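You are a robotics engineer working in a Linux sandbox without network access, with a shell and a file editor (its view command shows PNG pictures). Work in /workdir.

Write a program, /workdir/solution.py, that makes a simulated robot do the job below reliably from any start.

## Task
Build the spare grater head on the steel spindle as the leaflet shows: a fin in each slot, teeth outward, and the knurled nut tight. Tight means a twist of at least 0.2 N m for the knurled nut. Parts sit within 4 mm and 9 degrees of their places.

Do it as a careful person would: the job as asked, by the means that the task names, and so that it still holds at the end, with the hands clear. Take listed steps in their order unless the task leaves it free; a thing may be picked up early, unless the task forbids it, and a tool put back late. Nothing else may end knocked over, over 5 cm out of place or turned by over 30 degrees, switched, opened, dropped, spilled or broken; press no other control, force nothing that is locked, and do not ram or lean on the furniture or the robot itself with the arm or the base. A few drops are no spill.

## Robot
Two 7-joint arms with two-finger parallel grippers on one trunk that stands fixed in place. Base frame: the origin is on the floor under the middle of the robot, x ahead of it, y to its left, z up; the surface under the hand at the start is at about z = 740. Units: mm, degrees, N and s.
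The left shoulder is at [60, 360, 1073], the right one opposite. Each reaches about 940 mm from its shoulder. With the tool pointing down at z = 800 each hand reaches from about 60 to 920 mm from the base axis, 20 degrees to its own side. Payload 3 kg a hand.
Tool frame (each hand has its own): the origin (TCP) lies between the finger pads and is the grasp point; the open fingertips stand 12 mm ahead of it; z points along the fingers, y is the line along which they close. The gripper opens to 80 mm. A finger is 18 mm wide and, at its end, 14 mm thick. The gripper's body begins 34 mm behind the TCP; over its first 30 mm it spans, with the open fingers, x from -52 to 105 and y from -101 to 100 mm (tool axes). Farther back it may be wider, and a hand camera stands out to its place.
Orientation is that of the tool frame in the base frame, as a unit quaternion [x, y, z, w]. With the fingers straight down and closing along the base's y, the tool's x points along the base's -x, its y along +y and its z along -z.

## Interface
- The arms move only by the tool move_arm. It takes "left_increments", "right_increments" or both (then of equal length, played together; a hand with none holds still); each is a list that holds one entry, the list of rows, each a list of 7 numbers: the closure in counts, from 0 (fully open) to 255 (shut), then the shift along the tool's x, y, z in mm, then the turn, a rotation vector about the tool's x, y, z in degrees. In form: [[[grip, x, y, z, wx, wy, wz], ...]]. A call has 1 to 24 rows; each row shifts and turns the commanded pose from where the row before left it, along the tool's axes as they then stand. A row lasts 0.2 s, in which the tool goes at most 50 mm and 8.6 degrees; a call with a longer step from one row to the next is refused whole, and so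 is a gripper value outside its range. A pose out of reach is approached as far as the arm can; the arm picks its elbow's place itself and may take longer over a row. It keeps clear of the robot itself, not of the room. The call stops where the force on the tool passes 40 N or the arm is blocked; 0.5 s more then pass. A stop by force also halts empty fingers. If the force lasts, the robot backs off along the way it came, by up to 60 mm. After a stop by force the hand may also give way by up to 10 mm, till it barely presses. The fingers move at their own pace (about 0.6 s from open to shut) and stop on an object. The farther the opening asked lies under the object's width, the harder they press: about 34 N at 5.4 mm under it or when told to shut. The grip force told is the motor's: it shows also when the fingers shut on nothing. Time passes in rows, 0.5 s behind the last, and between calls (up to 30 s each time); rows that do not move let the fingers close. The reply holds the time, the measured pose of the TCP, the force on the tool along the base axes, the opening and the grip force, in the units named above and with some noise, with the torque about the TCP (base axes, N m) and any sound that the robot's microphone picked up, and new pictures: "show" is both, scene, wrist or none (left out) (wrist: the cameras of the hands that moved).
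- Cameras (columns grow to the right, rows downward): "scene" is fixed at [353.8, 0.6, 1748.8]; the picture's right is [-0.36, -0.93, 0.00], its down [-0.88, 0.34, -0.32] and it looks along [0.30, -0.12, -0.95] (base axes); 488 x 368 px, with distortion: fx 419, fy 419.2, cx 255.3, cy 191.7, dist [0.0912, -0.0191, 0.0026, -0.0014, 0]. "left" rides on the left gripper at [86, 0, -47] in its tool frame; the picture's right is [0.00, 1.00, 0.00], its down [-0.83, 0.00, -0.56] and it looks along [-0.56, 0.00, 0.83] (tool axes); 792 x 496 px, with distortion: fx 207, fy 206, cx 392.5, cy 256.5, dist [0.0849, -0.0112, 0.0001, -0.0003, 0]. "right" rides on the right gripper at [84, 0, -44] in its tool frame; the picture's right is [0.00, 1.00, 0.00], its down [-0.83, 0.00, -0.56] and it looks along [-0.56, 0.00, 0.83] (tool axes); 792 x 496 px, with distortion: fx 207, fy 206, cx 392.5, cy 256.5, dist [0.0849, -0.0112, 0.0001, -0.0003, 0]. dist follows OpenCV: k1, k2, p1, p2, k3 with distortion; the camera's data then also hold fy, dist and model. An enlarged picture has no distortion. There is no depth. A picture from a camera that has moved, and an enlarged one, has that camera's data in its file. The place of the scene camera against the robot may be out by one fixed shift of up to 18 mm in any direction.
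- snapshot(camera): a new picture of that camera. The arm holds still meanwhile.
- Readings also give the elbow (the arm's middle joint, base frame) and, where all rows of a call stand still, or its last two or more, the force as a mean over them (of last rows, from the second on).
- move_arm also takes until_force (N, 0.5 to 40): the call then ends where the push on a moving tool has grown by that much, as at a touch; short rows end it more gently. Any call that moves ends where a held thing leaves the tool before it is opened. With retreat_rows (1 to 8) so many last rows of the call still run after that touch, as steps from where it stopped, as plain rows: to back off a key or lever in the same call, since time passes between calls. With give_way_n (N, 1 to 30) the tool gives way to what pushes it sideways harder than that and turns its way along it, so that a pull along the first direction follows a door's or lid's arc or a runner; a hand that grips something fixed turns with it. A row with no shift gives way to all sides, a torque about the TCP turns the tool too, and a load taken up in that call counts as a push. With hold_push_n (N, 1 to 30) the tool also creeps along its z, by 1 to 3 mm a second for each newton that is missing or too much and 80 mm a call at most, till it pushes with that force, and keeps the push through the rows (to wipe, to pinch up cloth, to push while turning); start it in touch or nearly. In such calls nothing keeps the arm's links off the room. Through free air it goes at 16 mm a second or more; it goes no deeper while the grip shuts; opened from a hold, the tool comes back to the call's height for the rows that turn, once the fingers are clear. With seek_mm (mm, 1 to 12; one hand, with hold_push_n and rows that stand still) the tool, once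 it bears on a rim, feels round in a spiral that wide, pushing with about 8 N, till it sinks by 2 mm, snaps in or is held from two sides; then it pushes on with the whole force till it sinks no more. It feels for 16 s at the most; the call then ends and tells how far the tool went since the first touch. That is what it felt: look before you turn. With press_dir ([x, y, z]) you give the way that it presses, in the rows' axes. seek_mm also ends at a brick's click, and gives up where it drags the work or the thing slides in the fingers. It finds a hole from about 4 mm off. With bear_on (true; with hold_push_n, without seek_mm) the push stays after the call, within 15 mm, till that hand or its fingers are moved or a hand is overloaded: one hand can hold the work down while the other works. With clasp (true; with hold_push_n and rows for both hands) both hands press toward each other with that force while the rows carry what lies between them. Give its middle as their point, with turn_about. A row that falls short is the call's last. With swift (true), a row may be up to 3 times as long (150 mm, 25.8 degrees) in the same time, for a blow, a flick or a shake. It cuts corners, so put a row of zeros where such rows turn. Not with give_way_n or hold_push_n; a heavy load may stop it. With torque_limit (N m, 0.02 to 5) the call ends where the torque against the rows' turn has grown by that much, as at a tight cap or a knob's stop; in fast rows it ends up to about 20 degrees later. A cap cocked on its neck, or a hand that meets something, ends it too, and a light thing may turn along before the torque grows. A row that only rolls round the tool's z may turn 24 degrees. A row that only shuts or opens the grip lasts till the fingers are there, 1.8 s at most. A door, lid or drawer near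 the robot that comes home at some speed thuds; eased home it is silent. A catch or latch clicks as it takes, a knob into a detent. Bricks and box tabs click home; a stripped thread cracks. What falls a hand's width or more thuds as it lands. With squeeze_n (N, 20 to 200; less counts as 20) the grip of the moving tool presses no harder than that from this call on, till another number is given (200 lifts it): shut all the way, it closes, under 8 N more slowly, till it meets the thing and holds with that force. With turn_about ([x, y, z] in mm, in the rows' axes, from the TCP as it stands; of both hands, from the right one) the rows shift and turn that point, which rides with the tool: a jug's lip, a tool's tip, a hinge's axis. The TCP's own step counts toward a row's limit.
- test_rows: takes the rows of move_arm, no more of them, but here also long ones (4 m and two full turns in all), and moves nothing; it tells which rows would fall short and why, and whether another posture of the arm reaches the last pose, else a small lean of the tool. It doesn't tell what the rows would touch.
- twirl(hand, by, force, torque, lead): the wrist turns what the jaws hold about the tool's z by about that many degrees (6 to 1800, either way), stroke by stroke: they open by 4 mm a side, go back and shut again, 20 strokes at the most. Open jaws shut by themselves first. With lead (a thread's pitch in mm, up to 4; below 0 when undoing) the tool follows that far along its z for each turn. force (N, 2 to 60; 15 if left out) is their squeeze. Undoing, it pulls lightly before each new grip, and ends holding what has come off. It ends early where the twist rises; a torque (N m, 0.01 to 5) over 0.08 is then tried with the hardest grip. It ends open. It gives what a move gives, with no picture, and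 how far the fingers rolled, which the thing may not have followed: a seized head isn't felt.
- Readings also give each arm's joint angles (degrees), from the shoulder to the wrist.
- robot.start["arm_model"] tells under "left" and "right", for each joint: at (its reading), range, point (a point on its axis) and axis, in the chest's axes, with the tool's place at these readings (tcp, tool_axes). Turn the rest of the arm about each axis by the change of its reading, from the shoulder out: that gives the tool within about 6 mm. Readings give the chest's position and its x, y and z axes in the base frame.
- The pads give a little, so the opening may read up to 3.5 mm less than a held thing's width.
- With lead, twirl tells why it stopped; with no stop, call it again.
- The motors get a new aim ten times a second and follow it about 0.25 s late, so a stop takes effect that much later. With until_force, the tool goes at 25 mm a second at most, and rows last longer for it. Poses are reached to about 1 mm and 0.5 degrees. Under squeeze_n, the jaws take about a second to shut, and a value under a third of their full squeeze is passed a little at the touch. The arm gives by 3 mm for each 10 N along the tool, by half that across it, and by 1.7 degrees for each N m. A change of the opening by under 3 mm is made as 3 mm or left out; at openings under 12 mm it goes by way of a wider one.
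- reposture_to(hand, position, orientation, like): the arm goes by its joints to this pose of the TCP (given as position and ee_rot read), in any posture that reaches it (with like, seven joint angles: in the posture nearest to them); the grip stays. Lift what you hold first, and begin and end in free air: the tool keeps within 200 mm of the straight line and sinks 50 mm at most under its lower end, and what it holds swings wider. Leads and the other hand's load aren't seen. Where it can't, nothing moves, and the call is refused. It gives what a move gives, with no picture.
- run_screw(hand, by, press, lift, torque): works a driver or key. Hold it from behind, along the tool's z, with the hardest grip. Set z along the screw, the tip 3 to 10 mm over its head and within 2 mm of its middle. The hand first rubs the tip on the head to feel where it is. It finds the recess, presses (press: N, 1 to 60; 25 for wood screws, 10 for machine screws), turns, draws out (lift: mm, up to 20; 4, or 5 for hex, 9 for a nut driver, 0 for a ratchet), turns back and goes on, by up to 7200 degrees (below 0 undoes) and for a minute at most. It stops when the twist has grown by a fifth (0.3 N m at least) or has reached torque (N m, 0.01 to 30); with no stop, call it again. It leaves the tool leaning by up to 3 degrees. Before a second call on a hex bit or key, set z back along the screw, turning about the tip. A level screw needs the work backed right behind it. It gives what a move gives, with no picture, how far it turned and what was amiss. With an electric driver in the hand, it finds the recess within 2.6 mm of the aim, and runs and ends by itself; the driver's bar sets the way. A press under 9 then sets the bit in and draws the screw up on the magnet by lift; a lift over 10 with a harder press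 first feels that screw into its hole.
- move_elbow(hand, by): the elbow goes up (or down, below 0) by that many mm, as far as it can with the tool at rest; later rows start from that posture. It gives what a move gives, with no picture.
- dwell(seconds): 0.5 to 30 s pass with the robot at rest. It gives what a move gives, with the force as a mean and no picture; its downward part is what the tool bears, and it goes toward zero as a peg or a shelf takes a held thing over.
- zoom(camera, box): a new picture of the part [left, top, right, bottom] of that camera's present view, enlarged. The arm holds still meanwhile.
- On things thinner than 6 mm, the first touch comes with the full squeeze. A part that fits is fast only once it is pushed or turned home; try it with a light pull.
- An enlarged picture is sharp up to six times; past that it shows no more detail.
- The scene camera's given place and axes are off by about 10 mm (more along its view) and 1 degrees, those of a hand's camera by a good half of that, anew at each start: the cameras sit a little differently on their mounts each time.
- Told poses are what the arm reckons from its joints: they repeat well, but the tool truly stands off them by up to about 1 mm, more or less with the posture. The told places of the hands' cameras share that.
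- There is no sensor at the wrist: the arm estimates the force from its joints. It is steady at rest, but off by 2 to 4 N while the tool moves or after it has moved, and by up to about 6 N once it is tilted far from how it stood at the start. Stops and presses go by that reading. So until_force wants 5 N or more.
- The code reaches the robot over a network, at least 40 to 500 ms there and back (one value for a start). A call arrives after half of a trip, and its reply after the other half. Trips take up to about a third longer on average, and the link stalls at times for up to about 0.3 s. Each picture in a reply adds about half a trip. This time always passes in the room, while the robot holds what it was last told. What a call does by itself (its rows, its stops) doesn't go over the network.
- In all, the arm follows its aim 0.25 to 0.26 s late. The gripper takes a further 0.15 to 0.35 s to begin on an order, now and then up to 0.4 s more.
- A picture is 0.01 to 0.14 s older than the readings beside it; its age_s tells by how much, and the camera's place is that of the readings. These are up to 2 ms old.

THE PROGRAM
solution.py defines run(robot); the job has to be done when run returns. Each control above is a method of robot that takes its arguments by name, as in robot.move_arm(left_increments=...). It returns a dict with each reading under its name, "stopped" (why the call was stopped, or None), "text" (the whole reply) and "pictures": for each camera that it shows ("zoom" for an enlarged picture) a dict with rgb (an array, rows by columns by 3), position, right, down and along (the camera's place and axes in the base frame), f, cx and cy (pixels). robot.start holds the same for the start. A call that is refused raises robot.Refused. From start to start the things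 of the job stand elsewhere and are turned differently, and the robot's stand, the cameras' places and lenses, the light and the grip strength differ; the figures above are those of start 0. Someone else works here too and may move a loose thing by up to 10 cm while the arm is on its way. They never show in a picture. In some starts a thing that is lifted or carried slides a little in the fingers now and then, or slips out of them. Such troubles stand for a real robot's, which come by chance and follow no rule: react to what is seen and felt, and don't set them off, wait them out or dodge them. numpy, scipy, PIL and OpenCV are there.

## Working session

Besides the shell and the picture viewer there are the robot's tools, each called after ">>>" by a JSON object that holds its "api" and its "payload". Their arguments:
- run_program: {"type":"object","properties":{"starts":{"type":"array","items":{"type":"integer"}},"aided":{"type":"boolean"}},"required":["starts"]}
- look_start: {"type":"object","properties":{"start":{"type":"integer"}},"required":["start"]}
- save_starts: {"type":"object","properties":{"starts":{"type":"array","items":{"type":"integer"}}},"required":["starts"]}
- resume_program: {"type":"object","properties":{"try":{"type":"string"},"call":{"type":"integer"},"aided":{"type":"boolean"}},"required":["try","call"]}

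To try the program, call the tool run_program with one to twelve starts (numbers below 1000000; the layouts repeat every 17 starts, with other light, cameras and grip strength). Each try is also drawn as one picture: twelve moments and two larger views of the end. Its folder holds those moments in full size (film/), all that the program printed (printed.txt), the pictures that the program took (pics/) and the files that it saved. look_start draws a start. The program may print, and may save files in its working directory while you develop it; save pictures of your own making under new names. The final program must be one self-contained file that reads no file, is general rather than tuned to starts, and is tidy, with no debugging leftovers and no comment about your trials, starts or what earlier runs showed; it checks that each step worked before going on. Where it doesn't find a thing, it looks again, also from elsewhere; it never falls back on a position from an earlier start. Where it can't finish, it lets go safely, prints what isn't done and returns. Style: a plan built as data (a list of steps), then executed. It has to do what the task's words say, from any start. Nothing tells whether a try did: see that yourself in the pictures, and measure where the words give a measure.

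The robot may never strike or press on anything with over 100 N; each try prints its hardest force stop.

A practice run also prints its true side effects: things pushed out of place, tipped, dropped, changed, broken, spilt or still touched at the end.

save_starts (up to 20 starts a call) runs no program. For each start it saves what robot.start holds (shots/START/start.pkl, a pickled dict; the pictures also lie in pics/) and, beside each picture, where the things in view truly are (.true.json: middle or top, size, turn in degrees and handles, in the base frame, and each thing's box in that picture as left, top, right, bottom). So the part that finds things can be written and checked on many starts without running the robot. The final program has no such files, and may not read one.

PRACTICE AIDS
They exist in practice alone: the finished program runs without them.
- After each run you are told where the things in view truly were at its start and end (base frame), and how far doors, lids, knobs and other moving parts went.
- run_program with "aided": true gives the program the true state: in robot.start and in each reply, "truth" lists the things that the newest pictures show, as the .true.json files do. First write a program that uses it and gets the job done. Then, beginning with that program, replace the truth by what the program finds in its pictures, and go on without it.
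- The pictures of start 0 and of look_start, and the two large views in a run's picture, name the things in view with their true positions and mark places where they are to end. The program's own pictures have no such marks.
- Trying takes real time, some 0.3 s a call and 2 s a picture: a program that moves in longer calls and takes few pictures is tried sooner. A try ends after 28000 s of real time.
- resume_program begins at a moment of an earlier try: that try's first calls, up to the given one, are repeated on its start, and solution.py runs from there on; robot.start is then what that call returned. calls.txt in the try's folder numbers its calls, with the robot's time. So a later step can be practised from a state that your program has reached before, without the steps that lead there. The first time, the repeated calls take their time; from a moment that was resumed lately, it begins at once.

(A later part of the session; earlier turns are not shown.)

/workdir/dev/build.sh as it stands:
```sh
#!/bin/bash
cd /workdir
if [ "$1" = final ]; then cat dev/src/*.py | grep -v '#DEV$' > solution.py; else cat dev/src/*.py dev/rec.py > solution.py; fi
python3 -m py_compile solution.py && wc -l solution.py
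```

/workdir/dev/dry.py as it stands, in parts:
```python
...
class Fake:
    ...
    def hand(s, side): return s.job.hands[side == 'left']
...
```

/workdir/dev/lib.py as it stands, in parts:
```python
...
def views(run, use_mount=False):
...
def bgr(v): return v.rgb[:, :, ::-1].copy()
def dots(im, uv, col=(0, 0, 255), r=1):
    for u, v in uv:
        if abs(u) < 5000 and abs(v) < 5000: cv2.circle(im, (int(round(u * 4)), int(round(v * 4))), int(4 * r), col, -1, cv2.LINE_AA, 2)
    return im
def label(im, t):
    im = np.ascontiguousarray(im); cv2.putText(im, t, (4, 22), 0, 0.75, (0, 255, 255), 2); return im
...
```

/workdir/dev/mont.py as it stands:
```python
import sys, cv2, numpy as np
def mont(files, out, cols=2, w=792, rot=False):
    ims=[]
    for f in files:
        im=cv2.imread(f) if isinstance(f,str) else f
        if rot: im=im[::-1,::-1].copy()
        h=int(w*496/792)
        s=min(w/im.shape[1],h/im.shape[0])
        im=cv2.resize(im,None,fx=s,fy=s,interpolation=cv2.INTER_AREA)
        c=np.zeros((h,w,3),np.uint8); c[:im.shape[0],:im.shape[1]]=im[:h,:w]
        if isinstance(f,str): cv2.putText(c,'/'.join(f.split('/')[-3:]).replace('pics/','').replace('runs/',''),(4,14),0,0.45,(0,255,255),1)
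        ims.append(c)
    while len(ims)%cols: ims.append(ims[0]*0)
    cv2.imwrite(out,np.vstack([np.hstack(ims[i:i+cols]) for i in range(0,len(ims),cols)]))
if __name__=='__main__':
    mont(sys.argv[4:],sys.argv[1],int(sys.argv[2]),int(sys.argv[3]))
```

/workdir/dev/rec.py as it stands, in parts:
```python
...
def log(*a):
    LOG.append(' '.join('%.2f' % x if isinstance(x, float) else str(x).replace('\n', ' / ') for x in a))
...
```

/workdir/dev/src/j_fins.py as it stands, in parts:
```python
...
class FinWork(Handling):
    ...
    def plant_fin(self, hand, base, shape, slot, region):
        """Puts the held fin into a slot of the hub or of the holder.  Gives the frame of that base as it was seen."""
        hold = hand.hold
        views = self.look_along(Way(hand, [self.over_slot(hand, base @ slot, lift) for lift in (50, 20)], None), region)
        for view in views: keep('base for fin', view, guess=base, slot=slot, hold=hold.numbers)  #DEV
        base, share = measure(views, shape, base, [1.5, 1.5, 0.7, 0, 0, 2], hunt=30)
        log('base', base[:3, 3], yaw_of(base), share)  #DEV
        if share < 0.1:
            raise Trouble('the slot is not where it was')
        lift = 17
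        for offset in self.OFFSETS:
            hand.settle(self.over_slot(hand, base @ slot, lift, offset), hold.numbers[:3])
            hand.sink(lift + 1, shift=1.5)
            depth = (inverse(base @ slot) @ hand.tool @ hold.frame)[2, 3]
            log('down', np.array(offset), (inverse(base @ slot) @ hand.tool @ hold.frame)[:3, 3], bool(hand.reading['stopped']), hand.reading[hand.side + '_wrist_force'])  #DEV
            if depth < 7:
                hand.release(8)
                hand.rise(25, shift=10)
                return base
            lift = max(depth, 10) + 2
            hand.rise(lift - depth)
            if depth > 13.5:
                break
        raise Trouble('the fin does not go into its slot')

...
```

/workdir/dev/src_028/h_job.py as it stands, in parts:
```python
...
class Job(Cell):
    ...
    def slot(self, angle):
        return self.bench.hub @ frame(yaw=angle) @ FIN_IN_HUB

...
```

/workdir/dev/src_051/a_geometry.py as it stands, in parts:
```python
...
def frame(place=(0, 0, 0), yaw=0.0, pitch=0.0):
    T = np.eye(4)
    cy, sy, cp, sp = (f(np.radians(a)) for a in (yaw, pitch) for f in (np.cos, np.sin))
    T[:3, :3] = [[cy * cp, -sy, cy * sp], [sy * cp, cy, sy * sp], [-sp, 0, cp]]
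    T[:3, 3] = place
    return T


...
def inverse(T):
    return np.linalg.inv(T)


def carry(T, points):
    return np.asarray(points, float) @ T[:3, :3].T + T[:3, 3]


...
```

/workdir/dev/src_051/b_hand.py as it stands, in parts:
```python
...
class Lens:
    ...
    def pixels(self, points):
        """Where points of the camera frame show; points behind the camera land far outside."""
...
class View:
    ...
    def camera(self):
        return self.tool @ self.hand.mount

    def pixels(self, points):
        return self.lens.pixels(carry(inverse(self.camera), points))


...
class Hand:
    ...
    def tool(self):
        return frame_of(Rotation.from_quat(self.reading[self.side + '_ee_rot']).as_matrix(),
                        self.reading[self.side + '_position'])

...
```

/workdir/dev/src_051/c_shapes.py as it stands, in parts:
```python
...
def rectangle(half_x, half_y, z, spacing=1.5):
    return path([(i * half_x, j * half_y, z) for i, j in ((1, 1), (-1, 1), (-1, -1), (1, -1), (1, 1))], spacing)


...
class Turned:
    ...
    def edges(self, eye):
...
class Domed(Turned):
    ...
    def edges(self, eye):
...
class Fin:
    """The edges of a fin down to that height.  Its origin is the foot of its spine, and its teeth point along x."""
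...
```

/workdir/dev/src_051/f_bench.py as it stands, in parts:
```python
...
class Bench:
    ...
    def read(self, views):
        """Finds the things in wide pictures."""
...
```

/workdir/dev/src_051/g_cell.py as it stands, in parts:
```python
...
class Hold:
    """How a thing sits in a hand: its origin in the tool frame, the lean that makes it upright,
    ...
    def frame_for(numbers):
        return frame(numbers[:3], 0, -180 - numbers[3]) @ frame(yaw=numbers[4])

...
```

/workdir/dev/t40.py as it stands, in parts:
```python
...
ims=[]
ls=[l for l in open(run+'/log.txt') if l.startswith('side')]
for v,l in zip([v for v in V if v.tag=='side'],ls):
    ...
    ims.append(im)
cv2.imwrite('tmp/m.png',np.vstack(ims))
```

```bash
cd /workdir && export OMP_NUM_THREADS=1; ls -ld --time-style=+%H:%M runs/051_start*/printed.txt | awk '{print $6,$7}' | tr '\n' ' '; echo; grep "^stand\|^pads" runs/051_start80/log.txt | cut -c1-140; cat > dev/t42.py <<'EOF'
from lib import *
run='runs/051_start80'
V,H,_=views(run,True)
L=open(run+'/log.txt').read().split('\n')
ims=[]
B=[v for v in V if v.tag=='base for fin']
for a,v in zip(B[::2],B[1::2]):
    l=L[v.rec['line']]
    if not 380<v.rec['line']+1<620 or abs(v.rec['line']-507)<2: continue
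    p=np.array(l[l.index('[')+1:l.index(']')].split(),float); yaw=float(l.split(']')[1].split()[0]); base=frame(p,yaw)
    im=bgr(v); slot=base@v.rec['slot']
    dots(im,v.pixels(carry(slot@frame((6.5,0,0)),rectangle(7.2,1.1,10,1)[:,:3])),(0,0,255),0.6)
    T=v.tool@Hold.frame_for(v.rec['hold'])
    dots(im,v.pixels(carry(T,Fin(0).edges(carry(inverse(T),v.camera[:3,3]))[::2,:3])),(255,0,0),0.6)
    c=v.pixels(carry(slot,(8,0,18))).astype(int); x0=np.clip(c[0]-80,0,im.shape[1]-160); y0=np.clip(c[1]-110,0,im.shape[0]-220)
    ims.append(label(cv2.resize(im[y0:y0+220,x0:x0+160],None,fx=2.5,fy=2.5,interpolation=cv2.INTER_CUBIC),v.hand.side+str(v.rec['line'])))
cv2.imwrite('tmp/m.png',np.hstack(ims))
EOF
python3 dev/t42.py
```

```text
07:32 runs/051_start70/printed.txt 07:46 runs/051_start71/printed.txt 07:26 runs/051_start72/printed.txt 07:26 runs/051_start73/printed.txt 07:40 runs/051_start74/printed.txt 07:25 runs/051_start75/printed.txt 07:30 runs/051_start76/printed.txt 07:29 runs/051_start77/printed.txt 07:38 runs/051_start78/printed.txt 07:33 runs/051_start79/printed.txt 08:10 runs/051_start80/printed.txt 07:31 runs/051_start81/printed.txt 
pads right [2.13 0.64 2.38 0.01 0.23 0.14] 0.91
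pads left [ 6.5   4.93 -0.28  0.2  -0.    0.09] 0.98
stand right [ -0.16   0.43  -0.28   0.3    0.07  -0.07 634.33 -94.93 739.23  -0.03] 0.85 4
stand left [  0.4    0.33  -0.05   0.18  -0.2    0.14 635.82 -95.16 739.93  -0.09] 0.85 4
```

View /workdir/tmp/m.png

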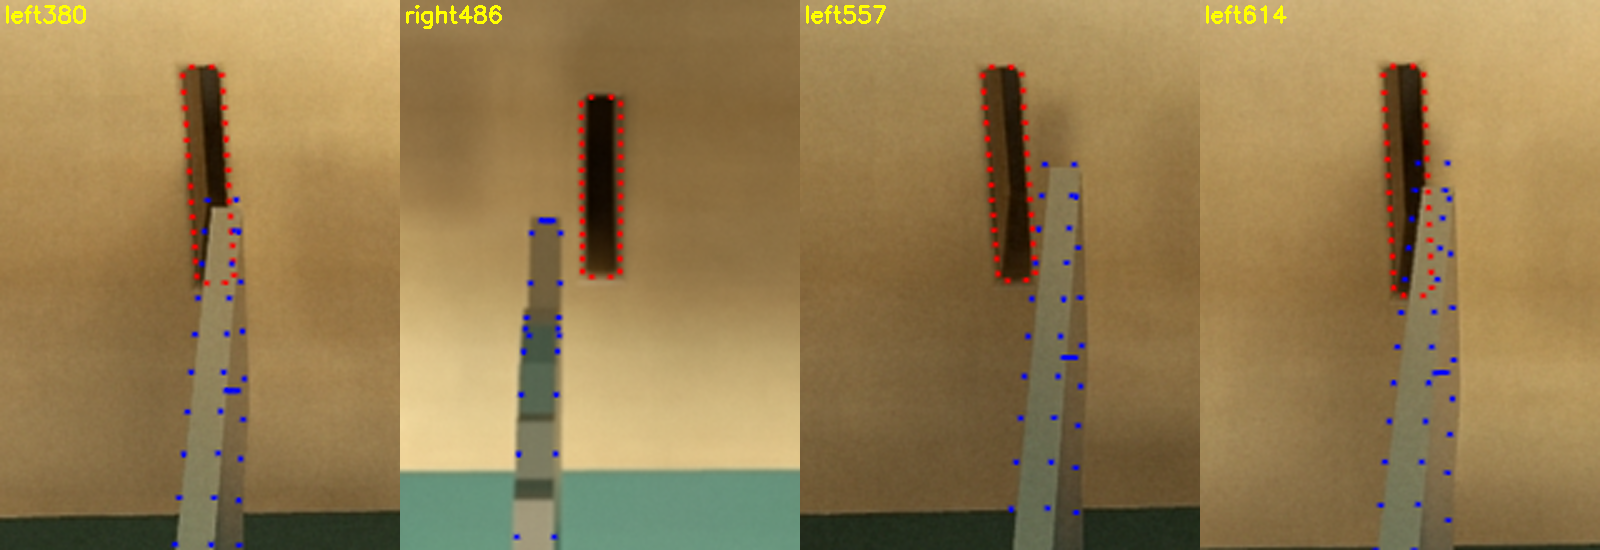

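```bash
cd /workdir && diff -rq dev/src dev/src_051; dev/build.sh final && python3 dev/unused.py; cp solution.py dev/final_052.py; md5sum solution.py; grep -n "open(\|pickle\|truth\|#DEV\|log(\|keep(\|import os" solution.py; grep -n "#" solution.py | grep -v "^[0-9]*:# ----" | cut -c1-170
```

```text
2002 solution.py
def run 1995
arg edges eye
undefined []
longest 130 over 130: 0 triple blank False
a695761132cb92bc075d6bb286eb039e  solution.py
642:# log(red / green) and log(blue / green), counted from the table's own
648:    logs = np.log(rgb.astype(np.float32) + 8)
705:        light = np.log(rgb.mean(-1) + 8)
186:        self.losses = []            # where things slipped out
187:        self.posture = None         # the joints' angles while it waits
372:# A shape gives the edges that an eye sees of it: rows of a point and the edge's direction.
642:# log(red / green) and log(blue / green), counted from the table's own
816:    lies_at: float      # where it is found
817:    seat: float         # where it ends
818:    let_go: float       # the lowest that the hand can take it
819:    toe: float          # how far the fingertips stay above its underside
820:    leans: tuple        # of the tool, with which it can go on the spindle
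847:TIP = 158.0                                 # the spindle's end above the table
848:PEDESTAL = np.array([35.0, 0, 18])          # where the plate lies on the rest
861:        self.wall = wall            # one is taken to stand at the table's right end; till that is seen, right by the arm
862:        self.places = {}            # the frames of the fixtures and of the parts that lie about
865:        self.lifted = set()         # the holder's slots whose fin may have been lost
866:        self.balks = Counter()      # the failed grasps at each of them
867:        self.strays = []            # the frames of fins that were dropped
869:        self.hub = None             # its frame once it is on the spindle
1027:    sight: np.ndarray = None        # a point that the camera has to see from the first two poses
1650:    # the tool's yaw less the fin's, and its lean
1654:    LIES = ((0, 0, 0.8), (0, 0, 14.8), (90, 0, 13), (0, 20, 8), (0, -20, 8), (30, 0, 8), (-30, 0, 8))    # roll, pitch, height
1655:    # a point of the fin, the tool's yaw less that of the fin's length, and the width; only the first allows a hand-over
1782:    # ------------------------------------------------------------ a fin that was dropped
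1977:    check: object = None        # the actions without one raise Trouble where they fail
```

>>> {"api": "run_program", "payload": {"starts": [82,83,84,85,86,87,88,89,90,91,92,93]}}

```text
start 82: the program ran to its end; ended at 1136 s after 795 calls; force stops 0; side effects: none; picture: runs/052_start82/film.png
truly, at the start (base frame, mm): brass back plate middle [749.0, 96.0, 760.0], turned -12.0 degrees; slotted hub middle [713.0, -170.0, 747.0], turned -41.0 degrees; toothed fin middle [575.0, 31.0, 772.0], turned 172.0 degrees; toothed fin middle [569.0, -7.0, 772.0], turned 172.0 degrees; toothed fin middle [564.0, -45.0, 772.0], turned 172.0 degrees; toothed fin middle [558.0, -82.0, 772.0], turned 172.0 degrees; toothed fin middle [552.0, -120.0, 772.0], turned 172.0 degrees; toothed fin middle [547.0, -157.0, 772.0], turned 172.0 degrees; toothed fin middle [541.0, -195.0, 772.0], turned 172.0 degrees; toothed fin middle [536.0, -233.0, 772.0], turned 172.0 degrees; nose cap middle [736.0, -294.0, 749.0], turned 160.0 degrees; fibre washer middle [676.0, 111.0, 759.0], turned -12.0 degrees; knurled nut middle [656.0, -306.0, 750.0], turned 106.0 degrees; perforated sleeve middle [595.0, 285.0, 769.0], turned 0.0 degrees; drain disc middle [725.0, 240.0, 755.0], turned 0.0 degrees; washer rest middle [715.0, 103.0, 749.0], turned -102.0 degrees
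truly, at the end (base frame, mm): brass back plate middle [685.0, -45.0, 810.0], turned -43.0 degrees; slotted hub middle [685.0, -45.0, 819.0], turned -100.0 degrees; toothed fin middle [690.0, -23.0, 844.0], turned 80.0 degrees; toothed fin middle [700.0, -63.0, 844.0], turned -55.0 degrees; toothed fin middle [665.0, -57.0, 844.0], turned -145.0 degrees; toothed fin middle [674.0, -25.0, 844.0], turned 125.0 degrees; toothed fin middle [703.0, -30.0, 844.0], turned 35.0 degrees; toothed fin middle [679.0, -67.0, 844.0], turned -100.0 degrees; toothed fin middle [663.0, -39.0, 844.0], turned 170.0 degrees; toothed fin middle [707.0, -49.0, 844.0], turned -10.0 degrees; nose cap middle [685.0, -45.0, 877.0], turned -82.0 degrees; fibre washer middle [685.0, -45.0, 887.0], turned -33.0 degrees; knurled nut middle [685.0, -45.0, 898.0], turned 2.0 degrees; steel cup middle [555.0, 395.0, 757.0], turned 0.0 degrees; perforated sleeve middle [595.0, 285.0, 769.0], turned 0.0 degrees; steel spindle middle [685.0, -45.0, 825.0], turned -96.0 degrees
Could not put on the slotted hub: what the right hand held has slipped out.
Could not put on the nose cap: what the right hand held has slipped out.
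The grater head is built.

start 83: the program ran to its end; ended at 1208 s after 758 calls; force stops 0; side effects: none; picture: runs/052_start83/film.png
truly, at the start (base frame, mm): brass back plate middle [709.0, 110.0, 760.0], turned 18.0 degrees; slotted hub middle [666.0, -194.0, 747.0], turned -129.0 degrees; toothed fin middle [538.0, 104.0, 772.0], turned 176.0 degrees; toothed fin middle [535.0, 67.0, 772.0], turned 176.0 degrees; toothed fin middle [533.0, 29.0, 772.0], turned 176.0 degrees; toothed fin middle [530.0, -9.0, 772.0], turned 176.0 degrees; toothed fin middle [528.0, -47.0, 772.0], turned 176.0 degrees; toothed fin middle [525.0, -85.0, 772.0], turned 176.0 degrees; toothed fin middle [523.0, -123.0, 772.0], turned 176.0 degrees; toothed fin middle [520.0, -161.0, 772.0], turned 176.0 degrees; nose cap middle [565.0, -281.0, 749.0], turned -45.0 degrees; fibre washer middle [638.0, 86.0, 759.0], turned 18.0 degrees; knurled nut middle [709.0, -275.0, 750.0], turned 68.0 degrees; perforated sleeve middle [595.0, 285.0, 769.0], turned 0.0 degrees; drain disc middle [725.0, 240.0, 755.0], turned 0.0 degrees; steel spindle middle [685.0, -45.0, 825.0], turned -90.0 degrees
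truly, at the end (base frame, mm): brass back plate middle [685.0, -46.0, 810.0], turned -34.0 degrees; slotted hub middle [685.0, -45.0, 819.0], turned -100.0 degrees; toothed fin middle [687.0, -22.0, 844.0], turned 80.0 degrees; toothed fin middle [696.0, -65.0, 844.0], turned -55.0 degrees; toothed fin middle [665.0, -56.0, 844.0], turned -145.0 degrees; toothed fin middle [672.0, -26.0, 844.0], turned 124.0 degrees; toothed fin middle [705.0, -34.0, 844.0], turned 35.0 degrees; toothed fin middle [679.0, -67.0, 844.0], turned -100.0 degrees; toothed fin middle [663.0, -41.0, 844.0], turned 169.0 degrees; toothed fin middle [707.0, -49.0, 844.0], turned -10.0 degrees; nose cap middle [685.0, -45.0, 877.0], turned -147.0 degrees; fibre washer middle [685.0, -45.0, 887.0], turned 118.0 degrees; knurled nut middle [685.0, -45.0, 898.0], turned 154.0 degrees; steel cup middle [555.0, 395.0, 757.0], turned 0.0 degrees; perforated sleeve middle [595.0, 285.0, 769.0], turned 0.0 degrees; steel spindle middle [685.0, -45.0, 825.0], turned -96.0 degrees
The grater head is built.

start 84: the program ran to its end; ended at 1165 s after 844 calls; force stops 0; side effects: none; picture: runs/052_start84/film.png
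truly, at the start (base frame, mm): brass back plate middle [831.0, 70.0, 760.0], turned -18.0 degrees; slotted hub middle [767.0, -222.0, 747.0], turned 175.0 degrees; toothed fin middle [658.0, 53.0, 772.0], turned 174.0 degrees; toothed fin middle [654.0, 15.0, 772.0], turned 174.0 degrees; toothed fin middle [650.0, -22.0, 772.0], turned 174.0 degrees; toothed fin middle [646.0, -60.0, 772.0], turned 174.0 degrees; toothed fin middle [642.0, -98.0, 772.0], turned 174.0 degrees; toothed fin middle [637.0, -136.0, 772.0], turned 174.0 degrees; toothed fin middle [633.0, -173.0, 772.0], turned 174.0 degrees; toothed fin middle [629.0, -211.0, 772.0], turned 174.0 degrees; nose cap middle [822.0, -146.0, 749.0], turned 66.0 degrees; fibre washer middle [760.0, 93.0, 759.0], turned -18.0 degrees; knurled nut middle [562.0, -97.0, 750.0], turned 38.0 degrees; steel spindle middle [785.0, -45.0, 825.0], turned -90.0 degrees; fin holder middle [650.0, -80.0, 747.0], turned -96.0 degrees; perforated sleeve middle [695.0, 285.0, 769.0], turned 0.0 degrees
truly, at the end (base frame, mm): brass back plate middle [785.0, -45.0, 810.0], turned -9.0 degrees; slotted hub middle [785.0, -45.0, 819.0], turned -6.0 degrees; toothed fin middle [800.0, -63.0, 844.0], turned -51.0 degrees; toothed fin middle [768.0, -61.0, 844.0], turned -141.0 degrees; toothed fin middle [769.0, -28.0, 844.0], turned 129.0 degrees; toothed fin middle [802.0, -29.0, 844.0], turned 39.0 degrees; toothed fin middle [785.0, -69.0, 844.0], turned -96.0 degrees; toothed fin middle [763.0, -44.0, 844.0], turned 174.0 degrees; toothed fin middle [786.0, -22.0, 844.0], turned 84.0 degrees; toothed fin middle [809.0, -48.0, 844.0], turned -7.0 degrees; nose cap middle [786.0, -45.0, 877.0], turned -65.0 degrees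; fibre washer middle [786.0, -45.0, 887.0], turned -65.0 degrees; knurled nut middle [785.0, -45.0, 898.0], turned 89.0 degrees; steel cup middle [655.0, 395.0, 757.0], turned 0.0 degrees; perforated sleeve middle [695.0, 285.0, 769.0], turned 0.0 degrees; fin holder middle [650.0, -79.0, 747.0], turned -96.0 degrees
Could not put on the slotted hub: what the right hand held has slipped out.
Could not put on the slotted hub: what the right hand held has slipped out.
The grater head is built.

start 85: the program ran to its end; ended at 1243 s after 834 calls; force stops 0; side effects: none; picture: runs/052_start85/film.png
truly, at the start (base frame, mm): brass back plate middle [775.0, 92.0, 760.0], turned 1.0 degrees; slotted hub middle [469.0, -91.0, 747.0], turned -175.0 degrees; toothed fin middle [596.0, 67.0, 772.0], turned 178.0 degrees; toothed fin middle [595.0, 29.0, 772.0], turned 178.0 degrees; toothed fin middle [593.0, -9.0, 772.0], turned 178.0 degrees; toothed fin middle [591.0, -47.0, 772.0], turned 178.0 degrees; toothed fin middle [590.0, -85.0, 772.0], turned 178.0 degrees; toothed fin middle [588.0, -123.0, 772.0], turned 178.0 degrees; toothed fin middle [587.0, -161.0, 772.0], turned 178.0 degrees; toothed fin middle [585.0, -199.0, 772.0], turned 178.0 degrees; nose cap middle [817.0, 2.0, 749.0], turned -125.0 degrees; fibre washer middle [700.0, 91.0, 759.0], turned 1.0 degrees; knurled nut middle [821.0, -291.0, 750.0], turned -31.0 degrees; perforated sleeve middle [645.0, 285.0, 769.0], turned 0.0 degrees; steel cup middle [605.0, 395.0, 757.0], turned 0.0 degrees; steel spindle middle [735.0, -45.0, 825.0], turned -90.0 degrees
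truly, at the end (base frame, mm): brass back plate middle [735.0, -45.0, 810.0], turned 94.0 degrees; slotted hub middle [735.0, -45.0, 819.0], turned -8.0 degrees; toothed fin middle [736.0, -23.0, 844.0], turned 82.0 degrees; toothed fin middle [751.0, -62.0, 844.0], turned -53.0 degrees; toothed fin middle [718.0, -61.0, 844.0], turned -143.0 degrees; toothed fin middle [720.0, -28.0, 844.0], turned 127.0 degrees; toothed fin middle [755.0, -33.0, 844.0], turned 37.0 degrees; toothed fin middle [731.0, -68.0, 844.0], turned -98.0 degrees; toothed fin middle [712.0, -44.0, 844.0], turned 172.0 degrees; toothed fin middle [758.0, -48.0, 844.0], turned -8.0 degrees; nose cap middle [736.0, -45.0, 877.0], turned 63.0 degrees; fibre washer middle [735.0, -45.0, 887.0], turned -15.0 degrees; knurled nut middle [735.0, -45.0, 898.0], turned -176.0 degrees; steel cup middle [605.0, 395.0, 757.0], turned 0.0 degrees; perforated sleeve middle [645.0, 285.0, 769.0], turned 0.0 degrees; steel spindle middle [735.0, -45.0, 825.0], turned -96.0 degrees
Could not make room round the nose cap: what the left hand held has slipped out.
The grater head is built.

start 86: the program ran to its end; ended at 1332 s after 1053 calls; force stops 0; side effects: none; picture: runs/052_start86/film.png
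truly, at the start (base frame, mm): brass back plate middle [606.0, 74.0, 760.0], turned 10.0 degrees; slotted hub middle [699.0, -168.0, 747.0], turned 116.0 degrees; toothed fin middle [528.0, -59.0, 772.0], turned 178.0 degrees; toothed fin middle [527.0, -97.0, 772.0], turned 178.0 degrees; toothed fin middle [526.0, -135.0, 772.0], turned 178.0 degrees; toothed fin middle [525.0, -173.0, 772.0], turned 178.0 degrees; toothed fin middle [524.0, -211.0, 772.0], turned 178.0 degrees; toothed fin middle [523.0, -249.0, 772.0], turned 178.0 degrees; toothed fin middle [522.0, -287.0, 772.0], turned 178.0 degrees; toothed fin middle [521.0, -325.0, 772.0], turned 178.0 degrees; nose cap middle [398.0, -33.0, 749.0], turned -46.0 degrees; fibre washer middle [532.0, 61.0, 759.0], turned 10.0 degrees; knurled nut middle [683.0, -246.0, 750.0], turned -114.0 degrees; perforated sleeve middle [545.0, 235.0, 769.0], turned 0.0 degrees; steel spindle middle [635.0, -95.0, 825.0], turned -90.0 degrees; washer rest middle [571.0, 68.0, 749.0], turned -80.0 degrees
truly, at the end (base frame, mm): brass back plate middle [635.0, -95.0, 810.0], turned -160.0 degrees; slotted hub middle [635.0, -95.0, 819.0], turned -96.0 degrees; toothed fin middle [638.0, -72.0, 844.0], turned 83.0 degrees; toothed fin middle [618.0, -110.0, 844.0], turned -141.0 degrees; toothed fin middle [619.0, -78.0, 844.0], turned 129.0 degrees; toothed fin middle [652.0, -79.0, 844.0], turned 39.0 degrees; toothed fin middle [648.0, -114.0, 844.0], turned -51.0 degrees; toothed fin middle [631.0, -117.0, 844.0], turned -96.0 degrees; toothed fin middle [612.0, -94.0, 844.0], turned 174.0 degrees; toothed fin middle [658.0, -97.0, 844.0], turned -6.0 degrees; nose cap middle [635.0, -95.0, 877.0], turned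 134.0 degrees; fibre washer middle [635.0, -94.0, 887.0], turned -166.0 degrees; knurled nut middle [635.0, -95.0, 898.0], turned -85.0 degrees; steel cup middle [505.0, 345.0, 757.0], turned 0.0 degrees; perforated sleeve middle [545.0, 235.0, 769.0], turned 0.0 degrees; steel spindle middle [635.0, -95.0, 825.0], turned -96.0 degrees
Could not put a fin in the slot at 45 degrees: the fin does not go into its slot.
Could not put a fin in the slot at 45 degrees: the fin does not go into its slot.
Could not put on the red washer: the red washer does not sit right in the fingers.
The grater head is built.

start 87: the program ran to its end; ended at 1275 s after 773 calls; force stops 0; side effects: none; picture: runs/052_start87/film.png
truly, at the start (base frame, mm): brass back plate middle [762.0, 122.0, 760.0], turned -1.0 degrees; slotted hub middle [584.0, -277.0, 747.0], turned -144.0 degrees; toothed fin middle [596.0, 81.0, 772.0], turned 173.0 degrees; toothed fin middle [591.0, 43.0, 772.0], turned 173.0 degrees; toothed fin middle [586.0, 6.0, 772.0], turned 173.0 degrees; toothed fin middle [582.0, -32.0, 772.0], turned 173.0 degrees; toothed fin middle [577.0, -70.0, 772.0], turned 173.0 degrees; toothed fin middle [573.0, -108.0, 772.0], turned 173.0 degrees; toothed fin middle [568.0, -145.0, 772.0], turned 173.0 degrees; toothed fin middle [563.0, -183.0, 772.0], turned 173.0 degrees; nose cap middle [807.0, -266.0, 749.0], turned 93.0 degrees; fibre washer middle [687.0, 124.0, 759.0], turned -1.0 degrees; knurled nut middle [738.0, -236.0, 750.0], turned -32.0 degrees; perforated sleeve middle [645.0, 285.0, 769.0], turned 0.0 degrees; steel spindle middle [735.0, -45.0, 825.0], turned -90.0 degrees; washer rest middle [727.0, 123.0, 749.0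], turned -91.0 degrees
truly, at the end (base frame, mm): brass back plate middle [735.0, -45.0, 810.0], turned -35.0 degrees; slotted hub middle [735.0, -45.0, 819.0], turned 173.0 degrees; toothed fin middle [740.0, -23.0, 844.0], turned 83.0 degrees; toothed fin middle [751.0, -62.0, 844.0], turned -52.0 degrees; toothed fin middle [718.0, -61.0, 844.0], turned -142.0 degrees; toothed fin middle [719.0, -29.0, 844.0], turned 128.0 degrees; toothed fin middle [753.0, -31.0, 844.0], turned 38.0 degrees; toothed fin middle [733.0, -68.0, 844.0], turned -97.0 degrees; toothed fin middle [713.0, -43.0, 844.0], turned 173.0 degrees; toothed fin middle [757.0, -49.0, 844.0], turned -7.0 degrees; nose cap middle [735.0, -46.0, 877.0], turned -39.0 degrees; fibre washer middle [735.0, -46.0, 887.0], turned -59.0 degrees; knurled nut middle [735.0, -45.0, 898.0], turned -117.0 degrees; steel cup middle [605.0, 395.0, 757.0], turned 0.0 degrees; perforated sleeve middle [645.0, 285.0, 769.0], turned 0.0 degrees; steel spindle middle [735.0, -45.0, 825.0], turned -96.0 degrees
The grater head is built.

start 88: the program ran to its end; ended at 1206 s after 692 calls; force stops 0; side effects: none; picture: runs/052_start88/film.png
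truly, at the start (base frame, mm): brass back plate middle [803.0, 87.0, 760.0], turned 1.0 degrees; slotted hub middle [719.0, -345.0, 747.0], turned 164.0 degrees; toothed fin middle [587.0, 144.0, 772.0], turned -175.0 degrees; toothed fin middle [591.0, 106.0, 772.0], turned -175.0 degrees; toothed fin middle [594.0, 68.0, 772.0], turned -175.0 degrees; toothed fin middle [597.0, 30.0, 772.0], turned -175.0 degrees; toothed fin middle [600.0, -7.0, 772.0], turned -175.0 degrees; toothed fin middle [603.0, -45.0, 772.0], turned -175.0 degrees; toothed fin middle [606.0, -83.0, 772.0], turned -175.0 degrees; toothed fin middle [609.0, -121.0, 772.0], turned -175.0 degrees; nose cap middle [761.0, -260.0, 749.0], turned 164.0 degrees; fibre washer middle [728.0, 85.0, 759.0], turned 1.0 degrees; knurled nut middle [529.0, -141.0, 750.0], turned -130.0 degrees; perforated sleeve middle [645.0, 235.0, 769.0], turned 0.0 degrees; fin holder middle [605.0, 12.0, 747.0], turned -85.0 degrees; steel cup middle [605.0, 345.0, 757.0], turned 0.0 degrees
truly, at the end (base frame, mm): brass back plate middle [734.0, -95.0, 810.0], turned -41.0 degrees; slotted hub middle [735.0, -95.0, 819.0], turned 173.0 degrees; toothed fin middle [738.0, -72.0, 844.0], turned 81.0 degrees; toothed fin middle [749.0, -113.0, 844.0], turned -52.0 degrees; toothed fin middle [716.0, -107.0, 844.0], turned -142.0 degrees; toothed fin middle [721.0, -77.0, 844.0], turned 127.0 degrees; toothed fin middle [752.0, -80.0, 844.0], turned 38.0 degrees; toothed fin middle [730.0, -117.0, 844.0], turned -97.0 degrees; toothed fin middle [713.0, -93.0, 844.0], turned 172.0 degrees; toothed fin middle [757.0, -100.0, 844.0], turned -7.0 degrees; nose cap middle [735.0, -95.0, 877.0], turned -167.0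 degrees; fibre washer middle [735.0, -96.0, 887.0], turned -58.0 degrees; knurled nut middle [735.0, -95.0, 898.0], turned -85.0 degrees; steel cup middle [605.0, 345.0, 757.0], turned 0.0 degrees; perforated sleeve middle [645.0, 235.0, 769.0], turned 0.0 degrees; steel spindle middle [735.0, -95.0, 825.0], turned -96.0 degrees
The grater head is built.

start 89: the program ran to its end; ended at 1688 s after 1273 calls; force stops 0; side effects: none; picture: runs/052_start89/film.png
truly, at the start (base frame, mm): brass back plate middle [735.0, 72.0, 760.0], turned 2.0 degrees; slotted hub middle [471.0, -198.0, 747.0], turned 35.0 degrees; toothed fin middle [537.0, 157.0, 772.0], turned -174.0 degrees; toothed fin middle [540.0, 120.0, 772.0], turned -174.0 degrees; toothed fin middle [544.0, 82.0, 772.0], turned -174.0 degrees; toothed fin middle [548.0, 44.0, 772.0], turned -174.0 degrees; toothed fin middle [551.0, 6.0, 772.0], turned -174.0 degrees; toothed fin middle [555.0, -32.0, 772.0], turned -174.0 degrees; toothed fin middle [559.0, -69.0, 772.0], turned -174.0 degrees; toothed fin middle [562.0, -107.0, 772.0], turned -174.0 degrees; nose cap middle [752.0, -132.0, 749.0], turned -115.0 degrees; fibre washer middle [660.0, 69.0, 759.0], turned 2.0 degrees; knurled nut middle [690.0, -307.0, 750.0], turned 40.0 degrees; perforated sleeve middle [595.0, 285.0, 769.0], turned 0.0 degrees; drain disc middle [725.0, 240.0, 755.0], turned 0.0 degrees; steel spindle middle [685.0, -45.0, 825.0], turned -90.0 degrees
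truly, at the end (base frame, mm): brass back plate middle [685.0, -45.0, 810.0], turned -37.0 degrees; slotted hub middle [685.0, -45.0, 819.0], turned -6.0 degrees; toothed fin middle [687.0, -22.0, 844.0], turned 84.0 degrees; toothed fin middle [698.0, -64.0, 844.0], turned -51.0 degrees; toothed fin middle [666.0, -58.0, 844.0], turned -141.0 degrees; toothed fin middle [670.0, -28.0, 844.0], turned 129.0 degrees; toothed fin middle [703.0, -31.0, 844.0], turned 38.0 degrees; toothed fin middle [681.0, -68.0, 844.0], turned -96.0 degrees; toothed fin middle [662.0, -41.0, 844.0], turned 174.0 degrees; toothed fin middle [708.0, -46.0, 844.0], turned -6.0 degrees; nose cap middle [685.0, -45.0, 877.0], turned -79.0 degrees; fibre washer middle [685.0, -45.0, 887.0], turned 168.0 degrees; knurled nut middle [685.0, -45.0, 898.0], turned 136.0 degrees; steel cup middle [555.0, 395.0, 757.0], turned 0.0 degrees; perforated sleeve middle [595.0, 285.0, 769.0], turned 0.0 degrees; steel spindle middle [685.0, -45.0, 825.0], turned -96.0 degrees
Could not put on the brass plate: what the right hand held has slipped out.
Could not put a fin in the slot at 45 degrees: the fin does not go into its slot.
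Could not put a fin in the slot at 45 degrees: the fin does not go into its slot.
Could not put a fin in the slot at 45 degrees: the fin does not go into its slot.
Could not put a fin in the slot at 45 degrees: the fin does not go into its slot.
The grater head is built.

start 90: the program ran to its end; ended at 1231 s after 707 calls; force stops 0; side effects: none; picture: runs/052_start90/film.png
truly, at the start (base frame, mm): brass back plate middle [727.0, 130.0, 760.0], turned 4.0 degrees; slotted hub middle [603.0, -307.0, 747.0], turned 165.0 degrees; toothed fin middle [537.0, 124.0, 772.0], turned -177.0 degrees; toothed fin middle [538.0, 86.0, 772.0], turned -177.0 degrees; toothed fin middle [540.0, 48.0, 772.0], turned -177.0 degrees; toothed fin middle [542.0, 10.0, 772.0], turned -177.0 degrees; toothed fin middle [544.0, -28.0, 772.0], turned -177.0 degrees; toothed fin middle [546.0, -66.0, 772.0], turned -177.0 degrees; toothed fin middle [547.0, -104.0, 772.0], turned -177.0 degrees; toothed fin middle [549.0, -142.0, 772.0], turned -177.0 degrees; nose cap middle [626.0, -147.0, 749.0], turned 87.0 degrees; fibre washer middle [652.0, 125.0, 759.0], turned 4.0 degrees; knurled nut middle [434.0, -79.0, 750.0], turned -71.0 degrees; steel spindle middle [685.0, -45.0, 825.0], turned -90.0 degrees; head leaflet middle [883.0, -190.0, 873.0], turned -90.0 degrees; perforated sleeve middle [595.0, 285.0, 769.0], turned 0.0 degrees
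truly, at the end (base frame, mm): brass back plate middle [685.0, -45.0, 810.0], turned -37.0 degrees; slotted hub middle [685.0, -45.0, 819.0], turned -5.0 degrees; toothed fin middle [689.0, -23.0, 844.0], turned 85.0 degrees; toothed fin middle [700.0, -63.0, 844.0], turned -50.0 degrees; toothed fin middle [666.0, -58.0, 844.0], turned -140.0 degrees; toothed fin middle [670.0, -28.0, 844.0], turned 130.0 degrees; toothed fin middle [704.0, -32.0, 844.0], turned 40.0 degrees; toothed fin middle [681.0, -68.0, 844.0], turned -95.0 degrees; toothed fin middle [661.0, -43.0, 844.0], turned 175.0 degrees; toothed fin middle [707.0, -47.0, 844.0], turned -5.0 degrees; nose cap middle [685.0, -46.0, 877.0], turned 101.0 degrees; fibre washer middle [685.0, -45.0, 887.0], turned -20.0 degrees; knurled nut middle [685.0, -45.0, 898.0], turned 115.0 degrees; steel cup middle [555.0, 395.0, 757.0], turned 0.0 degrees; perforated sleeve middle [595.0, 285.0, 769.0], turned 0.0 degrees; steel spindle middle [685.0, -45.0, 825.0], turned -95.0 degrees
The grater head is built.

start 91: the program ran to its end; ended at 1245 s after 703 calls; force stops 0; side effects: none; picture: runs/052_start91/film.png
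truly, at the start (base frame, mm): brass back plate middle [762.0, 118.0, 760.0], turned -10.0 degrees; slotted hub middle [616.0, -328.0, 747.0], turned 104.0 degrees; toothed fin middle [553.0, 75.0, 772.0], turned 179.0 degrees; toothed fin middle [553.0, 37.0, 772.0], turned 179.0 degrees; toothed fin middle [552.0, -1.0, 772.0], turned 179.0 degrees; toothed fin middle [552.0, -39.0, 772.0], turned 179.0 degrees; toothed fin middle [551.0, -77.0, 772.0], turned 179.0 degrees; toothed fin middle [551.0, -115.0, 772.0], turned 179.0 degrees; toothed fin middle [551.0, -153.0, 772.0], turned 179.0 degrees; toothed fin middle [550.0, -191.0, 772.0], turned 179.0 degrees; nose cap middle [805.0, 17.0, 749.0], turned -39.0 degrees; fibre washer middle [688.0, 132.0, 759.0], turned -10.0 degrees; knurled nut middle [700.0, -261.0, 750.0], turned 130.0 degrees; perforated sleeve middle [595.0, 285.0, 769.0], turned 0.0 degrees; drain disc middle [725.0, 240.0, 755.0], turned 0.0 degrees; washer rest middle [728.0, 125.0, 749.0], turned -100.0 degrees
truly, at the end (base frame, mm): brass back plate middle [685.0, -45.0, 810.0], turned -44.0 degrees; slotted hub middle [685.0, -45.0, 819.0], turned 169.0 degrees; toothed fin middle [691.0, -23.0, 844.0], turned 79.0 degrees; toothed fin middle [697.0, -65.0, 844.0], turned -56.0 degrees; toothed fin middle [665.0, -57.0, 844.0], turned -146.0 degrees; toothed fin middle [672.0, -26.0, 844.0], turned 124.0 degrees; toothed fin middle [705.0, -34.0, 844.0], turned 34.0 degrees; toothed fin middle [683.0, -68.0, 844.0], turned -101.0 degrees; toothed fin middle [662.0, -41.0, 844.0], turned 169.0 degrees; toothed fin middle [707.0, -48.0, 844.0], turned -11.0 degrees; nose cap middle [686.0, -45.0, 877.0], turned -65.0 degrees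; fibre washer middle [686.0, -45.0, 887.0], turned -37.0 degrees; knurled nut middle [685.0, -45.0, 898.0], turned -146.0 degrees; steel cup middle [555.0, 395.0, 757.0], turned 0.0 degrees; perforated sleeve middle [595.0, 285.0, 769.0], turned 0.0 degrees; steel spindle middle [685.0, -45.0, 825.0], turned -96.0 degrees
The grater head is built.

start 92: the program ran to its end; ended at 1458 s after 679 calls; force stops 0; side effects: none; picture: runs/052_start92/film.png
truly, at the start (base frame, mm): brass back plate middle [819.0, 17.0, 760.0], turned 3.0 degrees; slotted hub middle [687.0, -353.0, 747.0], turned 97.0 degrees; toothed fin middle [528.0, 63.0, 772.0], turned -166.0 degrees; toothed fin middle [537.0, 26.0, 772.0], turned -166.0 degrees; toothed fin middle [547.0, -11.0, 772.0], turned -166.0 degrees; toothed fin middle [556.0, -48.0, 772.0], turned -166.0 degrees; toothed fin middle [565.0, -85.0, 772.0], turned -166.0 degrees; toothed fin middle [575.0, -122.0, 772.0], turned -166.0 degrees; toothed fin middle [584.0, -158.0, 772.0], turned -166.0 degrees; toothed fin middle [593.0, -195.0, 772.0], turned -166.0 degrees; nose cap middle [775.0, -236.0, 749.0], turned -135.0 degrees; fibre washer middle [745.0, 14.0, 759.0], turned 3.0 degrees; knurled nut middle [600.0, -269.0, 750.0], turned -121.0 degrees; perforated sleeve middle [645.0, 235.0, 769.0], turned 0.0 degrees; steel spindle middle [735.0, -95.0, 825.0], turned -90.0 degrees; fin holder middle [567.0, -65.0, 747.0], turned -76.0 degrees
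truly, at the end (base frame, mm): brass back plate middle [735.0, -94.0, 810.0], turned -77.0 degrees; slotted hub middle [735.0, -95.0, 819.0], turned -100.0 degrees; toothed fin middle [738.0, -72.0, 844.0], turned 80.0 degrees; toothed fin middle [750.0, -112.0, 844.0], turned -55.0 degrees; toothed fin middle [715.0, -106.0, 844.0], turned -145.0 degrees; toothed fin middle [724.0, -75.0, 844.0], turned 125.0 degrees; toothed fin middle [753.0, -80.0, 844.0], turned 35.0 degrees; toothed fin middle [733.0, -118.0, 844.0], turned -100.0 degrees; toothed fin middle [713.0, -91.0, 844.0], turned 168.0 degrees; toothed fin middle [758.0, -97.0, 844.0], turned -10.0 degrees; nose cap middle [735.0, -95.0, 877.0], turned -82.0 degrees; fibre washer middle [735.0, -95.0, 887.0], turned -68.0 degrees; knurled nut middle [735.0, -95.0, 898.0], turned 103.0 degrees; steel cup middle [605.0, 345.0, 757.0], turned 0.0 degrees; perforated sleeve middle [645.0, 235.0, 769.0], turned 0.0 degrees; steel spindle middle [735.0, -95.0, 825.0], turned -96.0 degrees
The grater head is built.

start 93: the program ran to its end; ended at 2215 s after 1383 calls; force stops 1, the hardest at 40 N; side effects: none; picture: runs/052_start93/film.png
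truly, at the start (base frame, mm): brass back plate middle [760.0, 43.0, 760.0], turned -19.0 degrees; slotted hub middle [541.0, -273.0, 747.0], turned -91.0 degrees; toothed fin middle [534.0, 116.0, 772.0], turned 176.0 degrees; toothed fin middle [531.0, 78.0, 772.0], turned 176.0 degrees; toothed fin middle [528.0, 40.0, 772.0], turned 176.0 degrees; toothed fin middle [525.0, 2.0, 772.0], turned 176.0 degrees; toothed fin middle [522.0, -35.0, 772.0], turned 176.0 degrees; toothed fin middle [520.0, -73.0, 772.0], turned 176.0 degrees; toothed fin middle [517.0, -111.0, 772.0], turned 176.0 degrees; toothed fin middle [514.0, -149.0, 772.0], turned 176.0 degrees; nose cap middle [634.0, -272.0, 749.0], turned -139.0 degrees; fibre washer middle [689.0, 67.0, 759.0], turned -19.0 degrees; knurled nut middle [760.0, -147.0, 750.0], turned 18.0 degrees; perforated sleeve middle [595.0, 235.0, 769.0], turned 0.0 degrees; steel spindle middle [685.0, -95.0, 825.0], turned -90.0 degrees; steel cup middle [555.0, 345.0, 757.0], turned 0.0 degrees
truly, at the end (base frame, mm): brass back plate middle [685.0, -95.0, 810.0], turned -54.0 degrees; slotted hub middle [685.0, -95.0, 819.0], turned -88.0 degrees; toothed fin middle [684.0, -72.0, 844.0], turned 92.0 degrees; toothed fin middle [670.0, -111.0, 844.0], turned -133.0 degrees; toothed fin middle [668.0, -79.0, 844.0], turned 137.0 degrees; toothed fin middle [701.0, -78.0, 844.0], turned 47.0 degrees; toothed fin middle [686.0, -119.0, 844.0], turned -88.0 degrees; toothed fin middle [660.0, -94.0, 844.0], turned -179.0 degrees; toothed fin middle [708.0, -96.0, 844.0], turned 2.0 degrees; toothed fin middle [524.0, 4.0, 772.0], turned 176.0 degrees; nose cap middle [634.0, -272.0, 749.0], turned -139.0 degrees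; fibre washer middle [689.0, 67.0, 759.0], turned -19.0 degrees; knurled nut middle [421.0, 91.0, 750.0], turned 23.0 degrees; steel cup middle [555.0, 345.0, 757.0], turned 0.0 degrees; perforated sleeve middle [595.0, 235.0, 769.0], turned 0.0 degrees; steel spindle middle [685.0, -95.0, 825.0], turned -89.0 degrees
Could not put a fin in the slot at 0 degrees: what the right hand held has slipped out.
Could not put a fin in the slot at 315 degrees: a fin is not to be seen.
Could not put a fin in the slot at 315 degrees: the fin is no longer in the fingertips.
Could not put a fin in the slot at 315 degrees: a fin is not to be seen.
Could not put a fin in the slot at 315 degrees: a fin is not to be seen.
Could not put a fin in the slot at 315 degrees: a fin is not to be seen.
Could not put a fin in the slot at 315 degrees: a fin is not to be seen.
Could not put a fin in the slot at 315 degrees: a fin is not to be seen.
Could not put a fin in the slot at 315 degrees: a fin is not to be seen.
Could not put a fin in the slot at 315 degrees: a fin is not to be seen.
Could not put a fin in the slot at 315 degrees: a fin is not to be seen.
Could not put a fin in the slot at 315 degrees: a fin is not to be seen.
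Could not put a fin in the slot at 315 degrees: a fin is not to be seen.
Not done: put a fin in the slot at 315 degrees; put on the nose cap; put on the red washer; screw the knurled nut tight; take the hands away
```

```bash
cd /workdir; ls runs/052_start93 runs/052_start93/film; ls runs/052_start93/pics | wc -l; ls runs/052_start93/pics | grep png | tr '\n' ' ' | cut -c1-2500; echo; head -c 600 runs/052_start93/calls.txt; grep -v "move_arm$\|zoom$\|snapshot$\|test_rows$" runs/052_start93/calls.txt | head -30
```

```text
runs/052_start93:
calls.txt
film
film.png
pics
printed.txt
solution.py

runs/052_start93/film:
00_0s.png
01_51s.png
02_136s.png
03_213s.png
04_331s.png
05_511s.png
06_777s.png
07_958s.png
08_1183s.png
09_1457s.png
10_1988s.png
11_2215s.png
432
000_left.png 000_right.png 000_scene.png 005_zoom.png 007_zoom.png 010_zoom.png 012_zoom.png 016_left.png 021_left.png 029_right.png 037_right.png 046_zoom.png 052_zoom.png 059_zoom.png 066_zoom.png 076_zoom.png 081_zoom.png 085_zoom.png 089_zoom.png 096_zoom.png 099_zoom.png 1000_right.png 1006_right.png 1015_left.png 1019_left.png 1027_right.png 1032_right.png 1035_zoom.png 1043_left.png 1047_left.png 1054_right.png 1060_right.png 1070_left.png 1076_left.png 1083_right.png 1089_right.png 1092_zoom.png 1100_left.png 1104_left.png 1111_right.png 1117_right.png 1126_left.png 1131_left.png 1138_right.png 1142_right.png 1145_zoom.png 1152_left.png 1156_left.png 1163_right.png 1170_right.png 1178_zoom.png 1180_zoom.png 1184_left.png 1189_left.png 1197_right.png 1203_right.png 1206_zoom.png 1214_left.png 1219_left.png 1226_right.png 1231_right.png 1239_left.png 1243_left.png 1250_right.png 1256_right.png 1259_zoom.png 1266_left.png 1270_left.png 1278_right.png 1283_right.png 128_zoom.png 1292_left.png 1296_left.png 1303_right.png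 1308_right.png 130_zoom.png 1311_zoom.png 1318_left.png 1323_left.png 1330_right.png 1337_right.png 1346_left.png 1350_left.png 1357_right.png 1362_right.png 1365_zoom.png 1372_left.png 1376_left.png 1383_right.png 1388_right.png 1397_zoom.png 1399_zoom.png 1403_left.png 1409_left.png 1416_right.png 1421_right.png 1424_zoom.png 1432_left.png 1436_left.png 1443_right.png 1449_right.png 145_zoom.png 147_zoom.png 149_zoom.png 163_zoom.png 176_zoom.png 178_zoom.png 192_zoom.png 194_zoom.png 196_zoom.png 225_zoom.png 235_zoom.png 237_zoom.png 256_left.png 261_left.png 268_right.png 274_right.png 277_zoom.png 287_zoom.png 289_zoom.png 295_zoom.png 297_zoom.png 317_zoom.png 320_zoom.png 336_zoom.png 347_zoom.png 349_zoom.png 369_zoom.png 371_zoom.png 385_zoom.png 398_zoom.png 400_zoom.png 411_zoom.png 413_zoom.png 427_zoom.png 433_zoom.png 435_zoom.png 453_zoom.png 455_zoom.png 464_zoom.png 472_zoom.png 475_zoom.png 492_zoom.png 494_zoom.png 511_zoom.png 518_zoom.png 520_zoom.png 538_zoom.png 540_zoom.png 554_zoom.png 562_zoom.png 564_zoom.png 575_zoom.png 577_zoom.png 593_zoom.png 599_left.png 603_left.png 611_right.png 617_right.png 622_zoom.png 624_zoom.png 636_zoom.png 638_zoom.png 645_left.png 650_left.png 657_right.png 662_right.png 665_zoom.png 672_left.png 676_left.png 684_right.png 689_right.png 694_zoom.png 696_zoom.png 716_zoom.png 718_zoom.png 727_zoom.png 729_zoom.png 743_zoom.png 745_zoom.png 753_zoom.png 755_zoom.png 771_zoom.p

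1 1.1 s move_arm
2 3.6 s move_arm
3 5.2 s move_arm
4 5.4 s zoom
5 7.7 s move_arm
6 7.9 s zoom
7 11.1 s move_arm
8 11.3 s zoom
9 13.1 s move_arm
10 13.3 s zoom
11 15.0 s move_arm
12 16.9 s move_arm
13 17.2 s snapshot
14 19.6 s move_arm
15 22.1 s move_arm
16 23.4 s move_arm
17 23.6 s snapshot
18 24.6 s move_arm
19 26.8 s move_arm
20 29.8 s move_arm
21 32.2 s move_arm
22 33.5 s move_arm
23 34.8 s move_arm
24 35.0 s snapshot
25 36.9 s move_arm
26 38.4 s move_arm
27 40.3 s move_arm
28 41.6 s move_arm
29 42.8 s move_arm
30 43.0 s snapshot
31 51.0 s test_rows
32 52.9 s move_arm
33 55.8 s move_arm
34 102 154.0 s move_elbow
104 156.5 s move_elbow
116 169.3 s move_elbow
118 171.7 s move_elbow
141 202.7 s move_elbow
295 406.4 s move_elbow
325 446.7 s move_elbow
341 466.6 s move_elbow
345 470.6 s move_elbow
441 587.0 s move_elbow
443 590.7 s move_elbow
462 612.1 s move_elbow
486 644.7 s move_elbow
747 1093.7 s move_elbow
803 1193.2 s move_elbow
974 1483.3 s move_elbow
1007 1542.5 s move_elbow
1009 1547.0 s move_elbow
1030 1581.7 s move_elbow
1063 1640.3 s move_elbow
1120 1747.4 s move_elbow
1125 1754.2 s move_elbow
1142 1781.2 s move_elbow
1252 1971.9 s move_elbow
1334 2130.3 s move_elbow
1336 2134.1 s move_elbow
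1356 2167.8 s move_elbow
```

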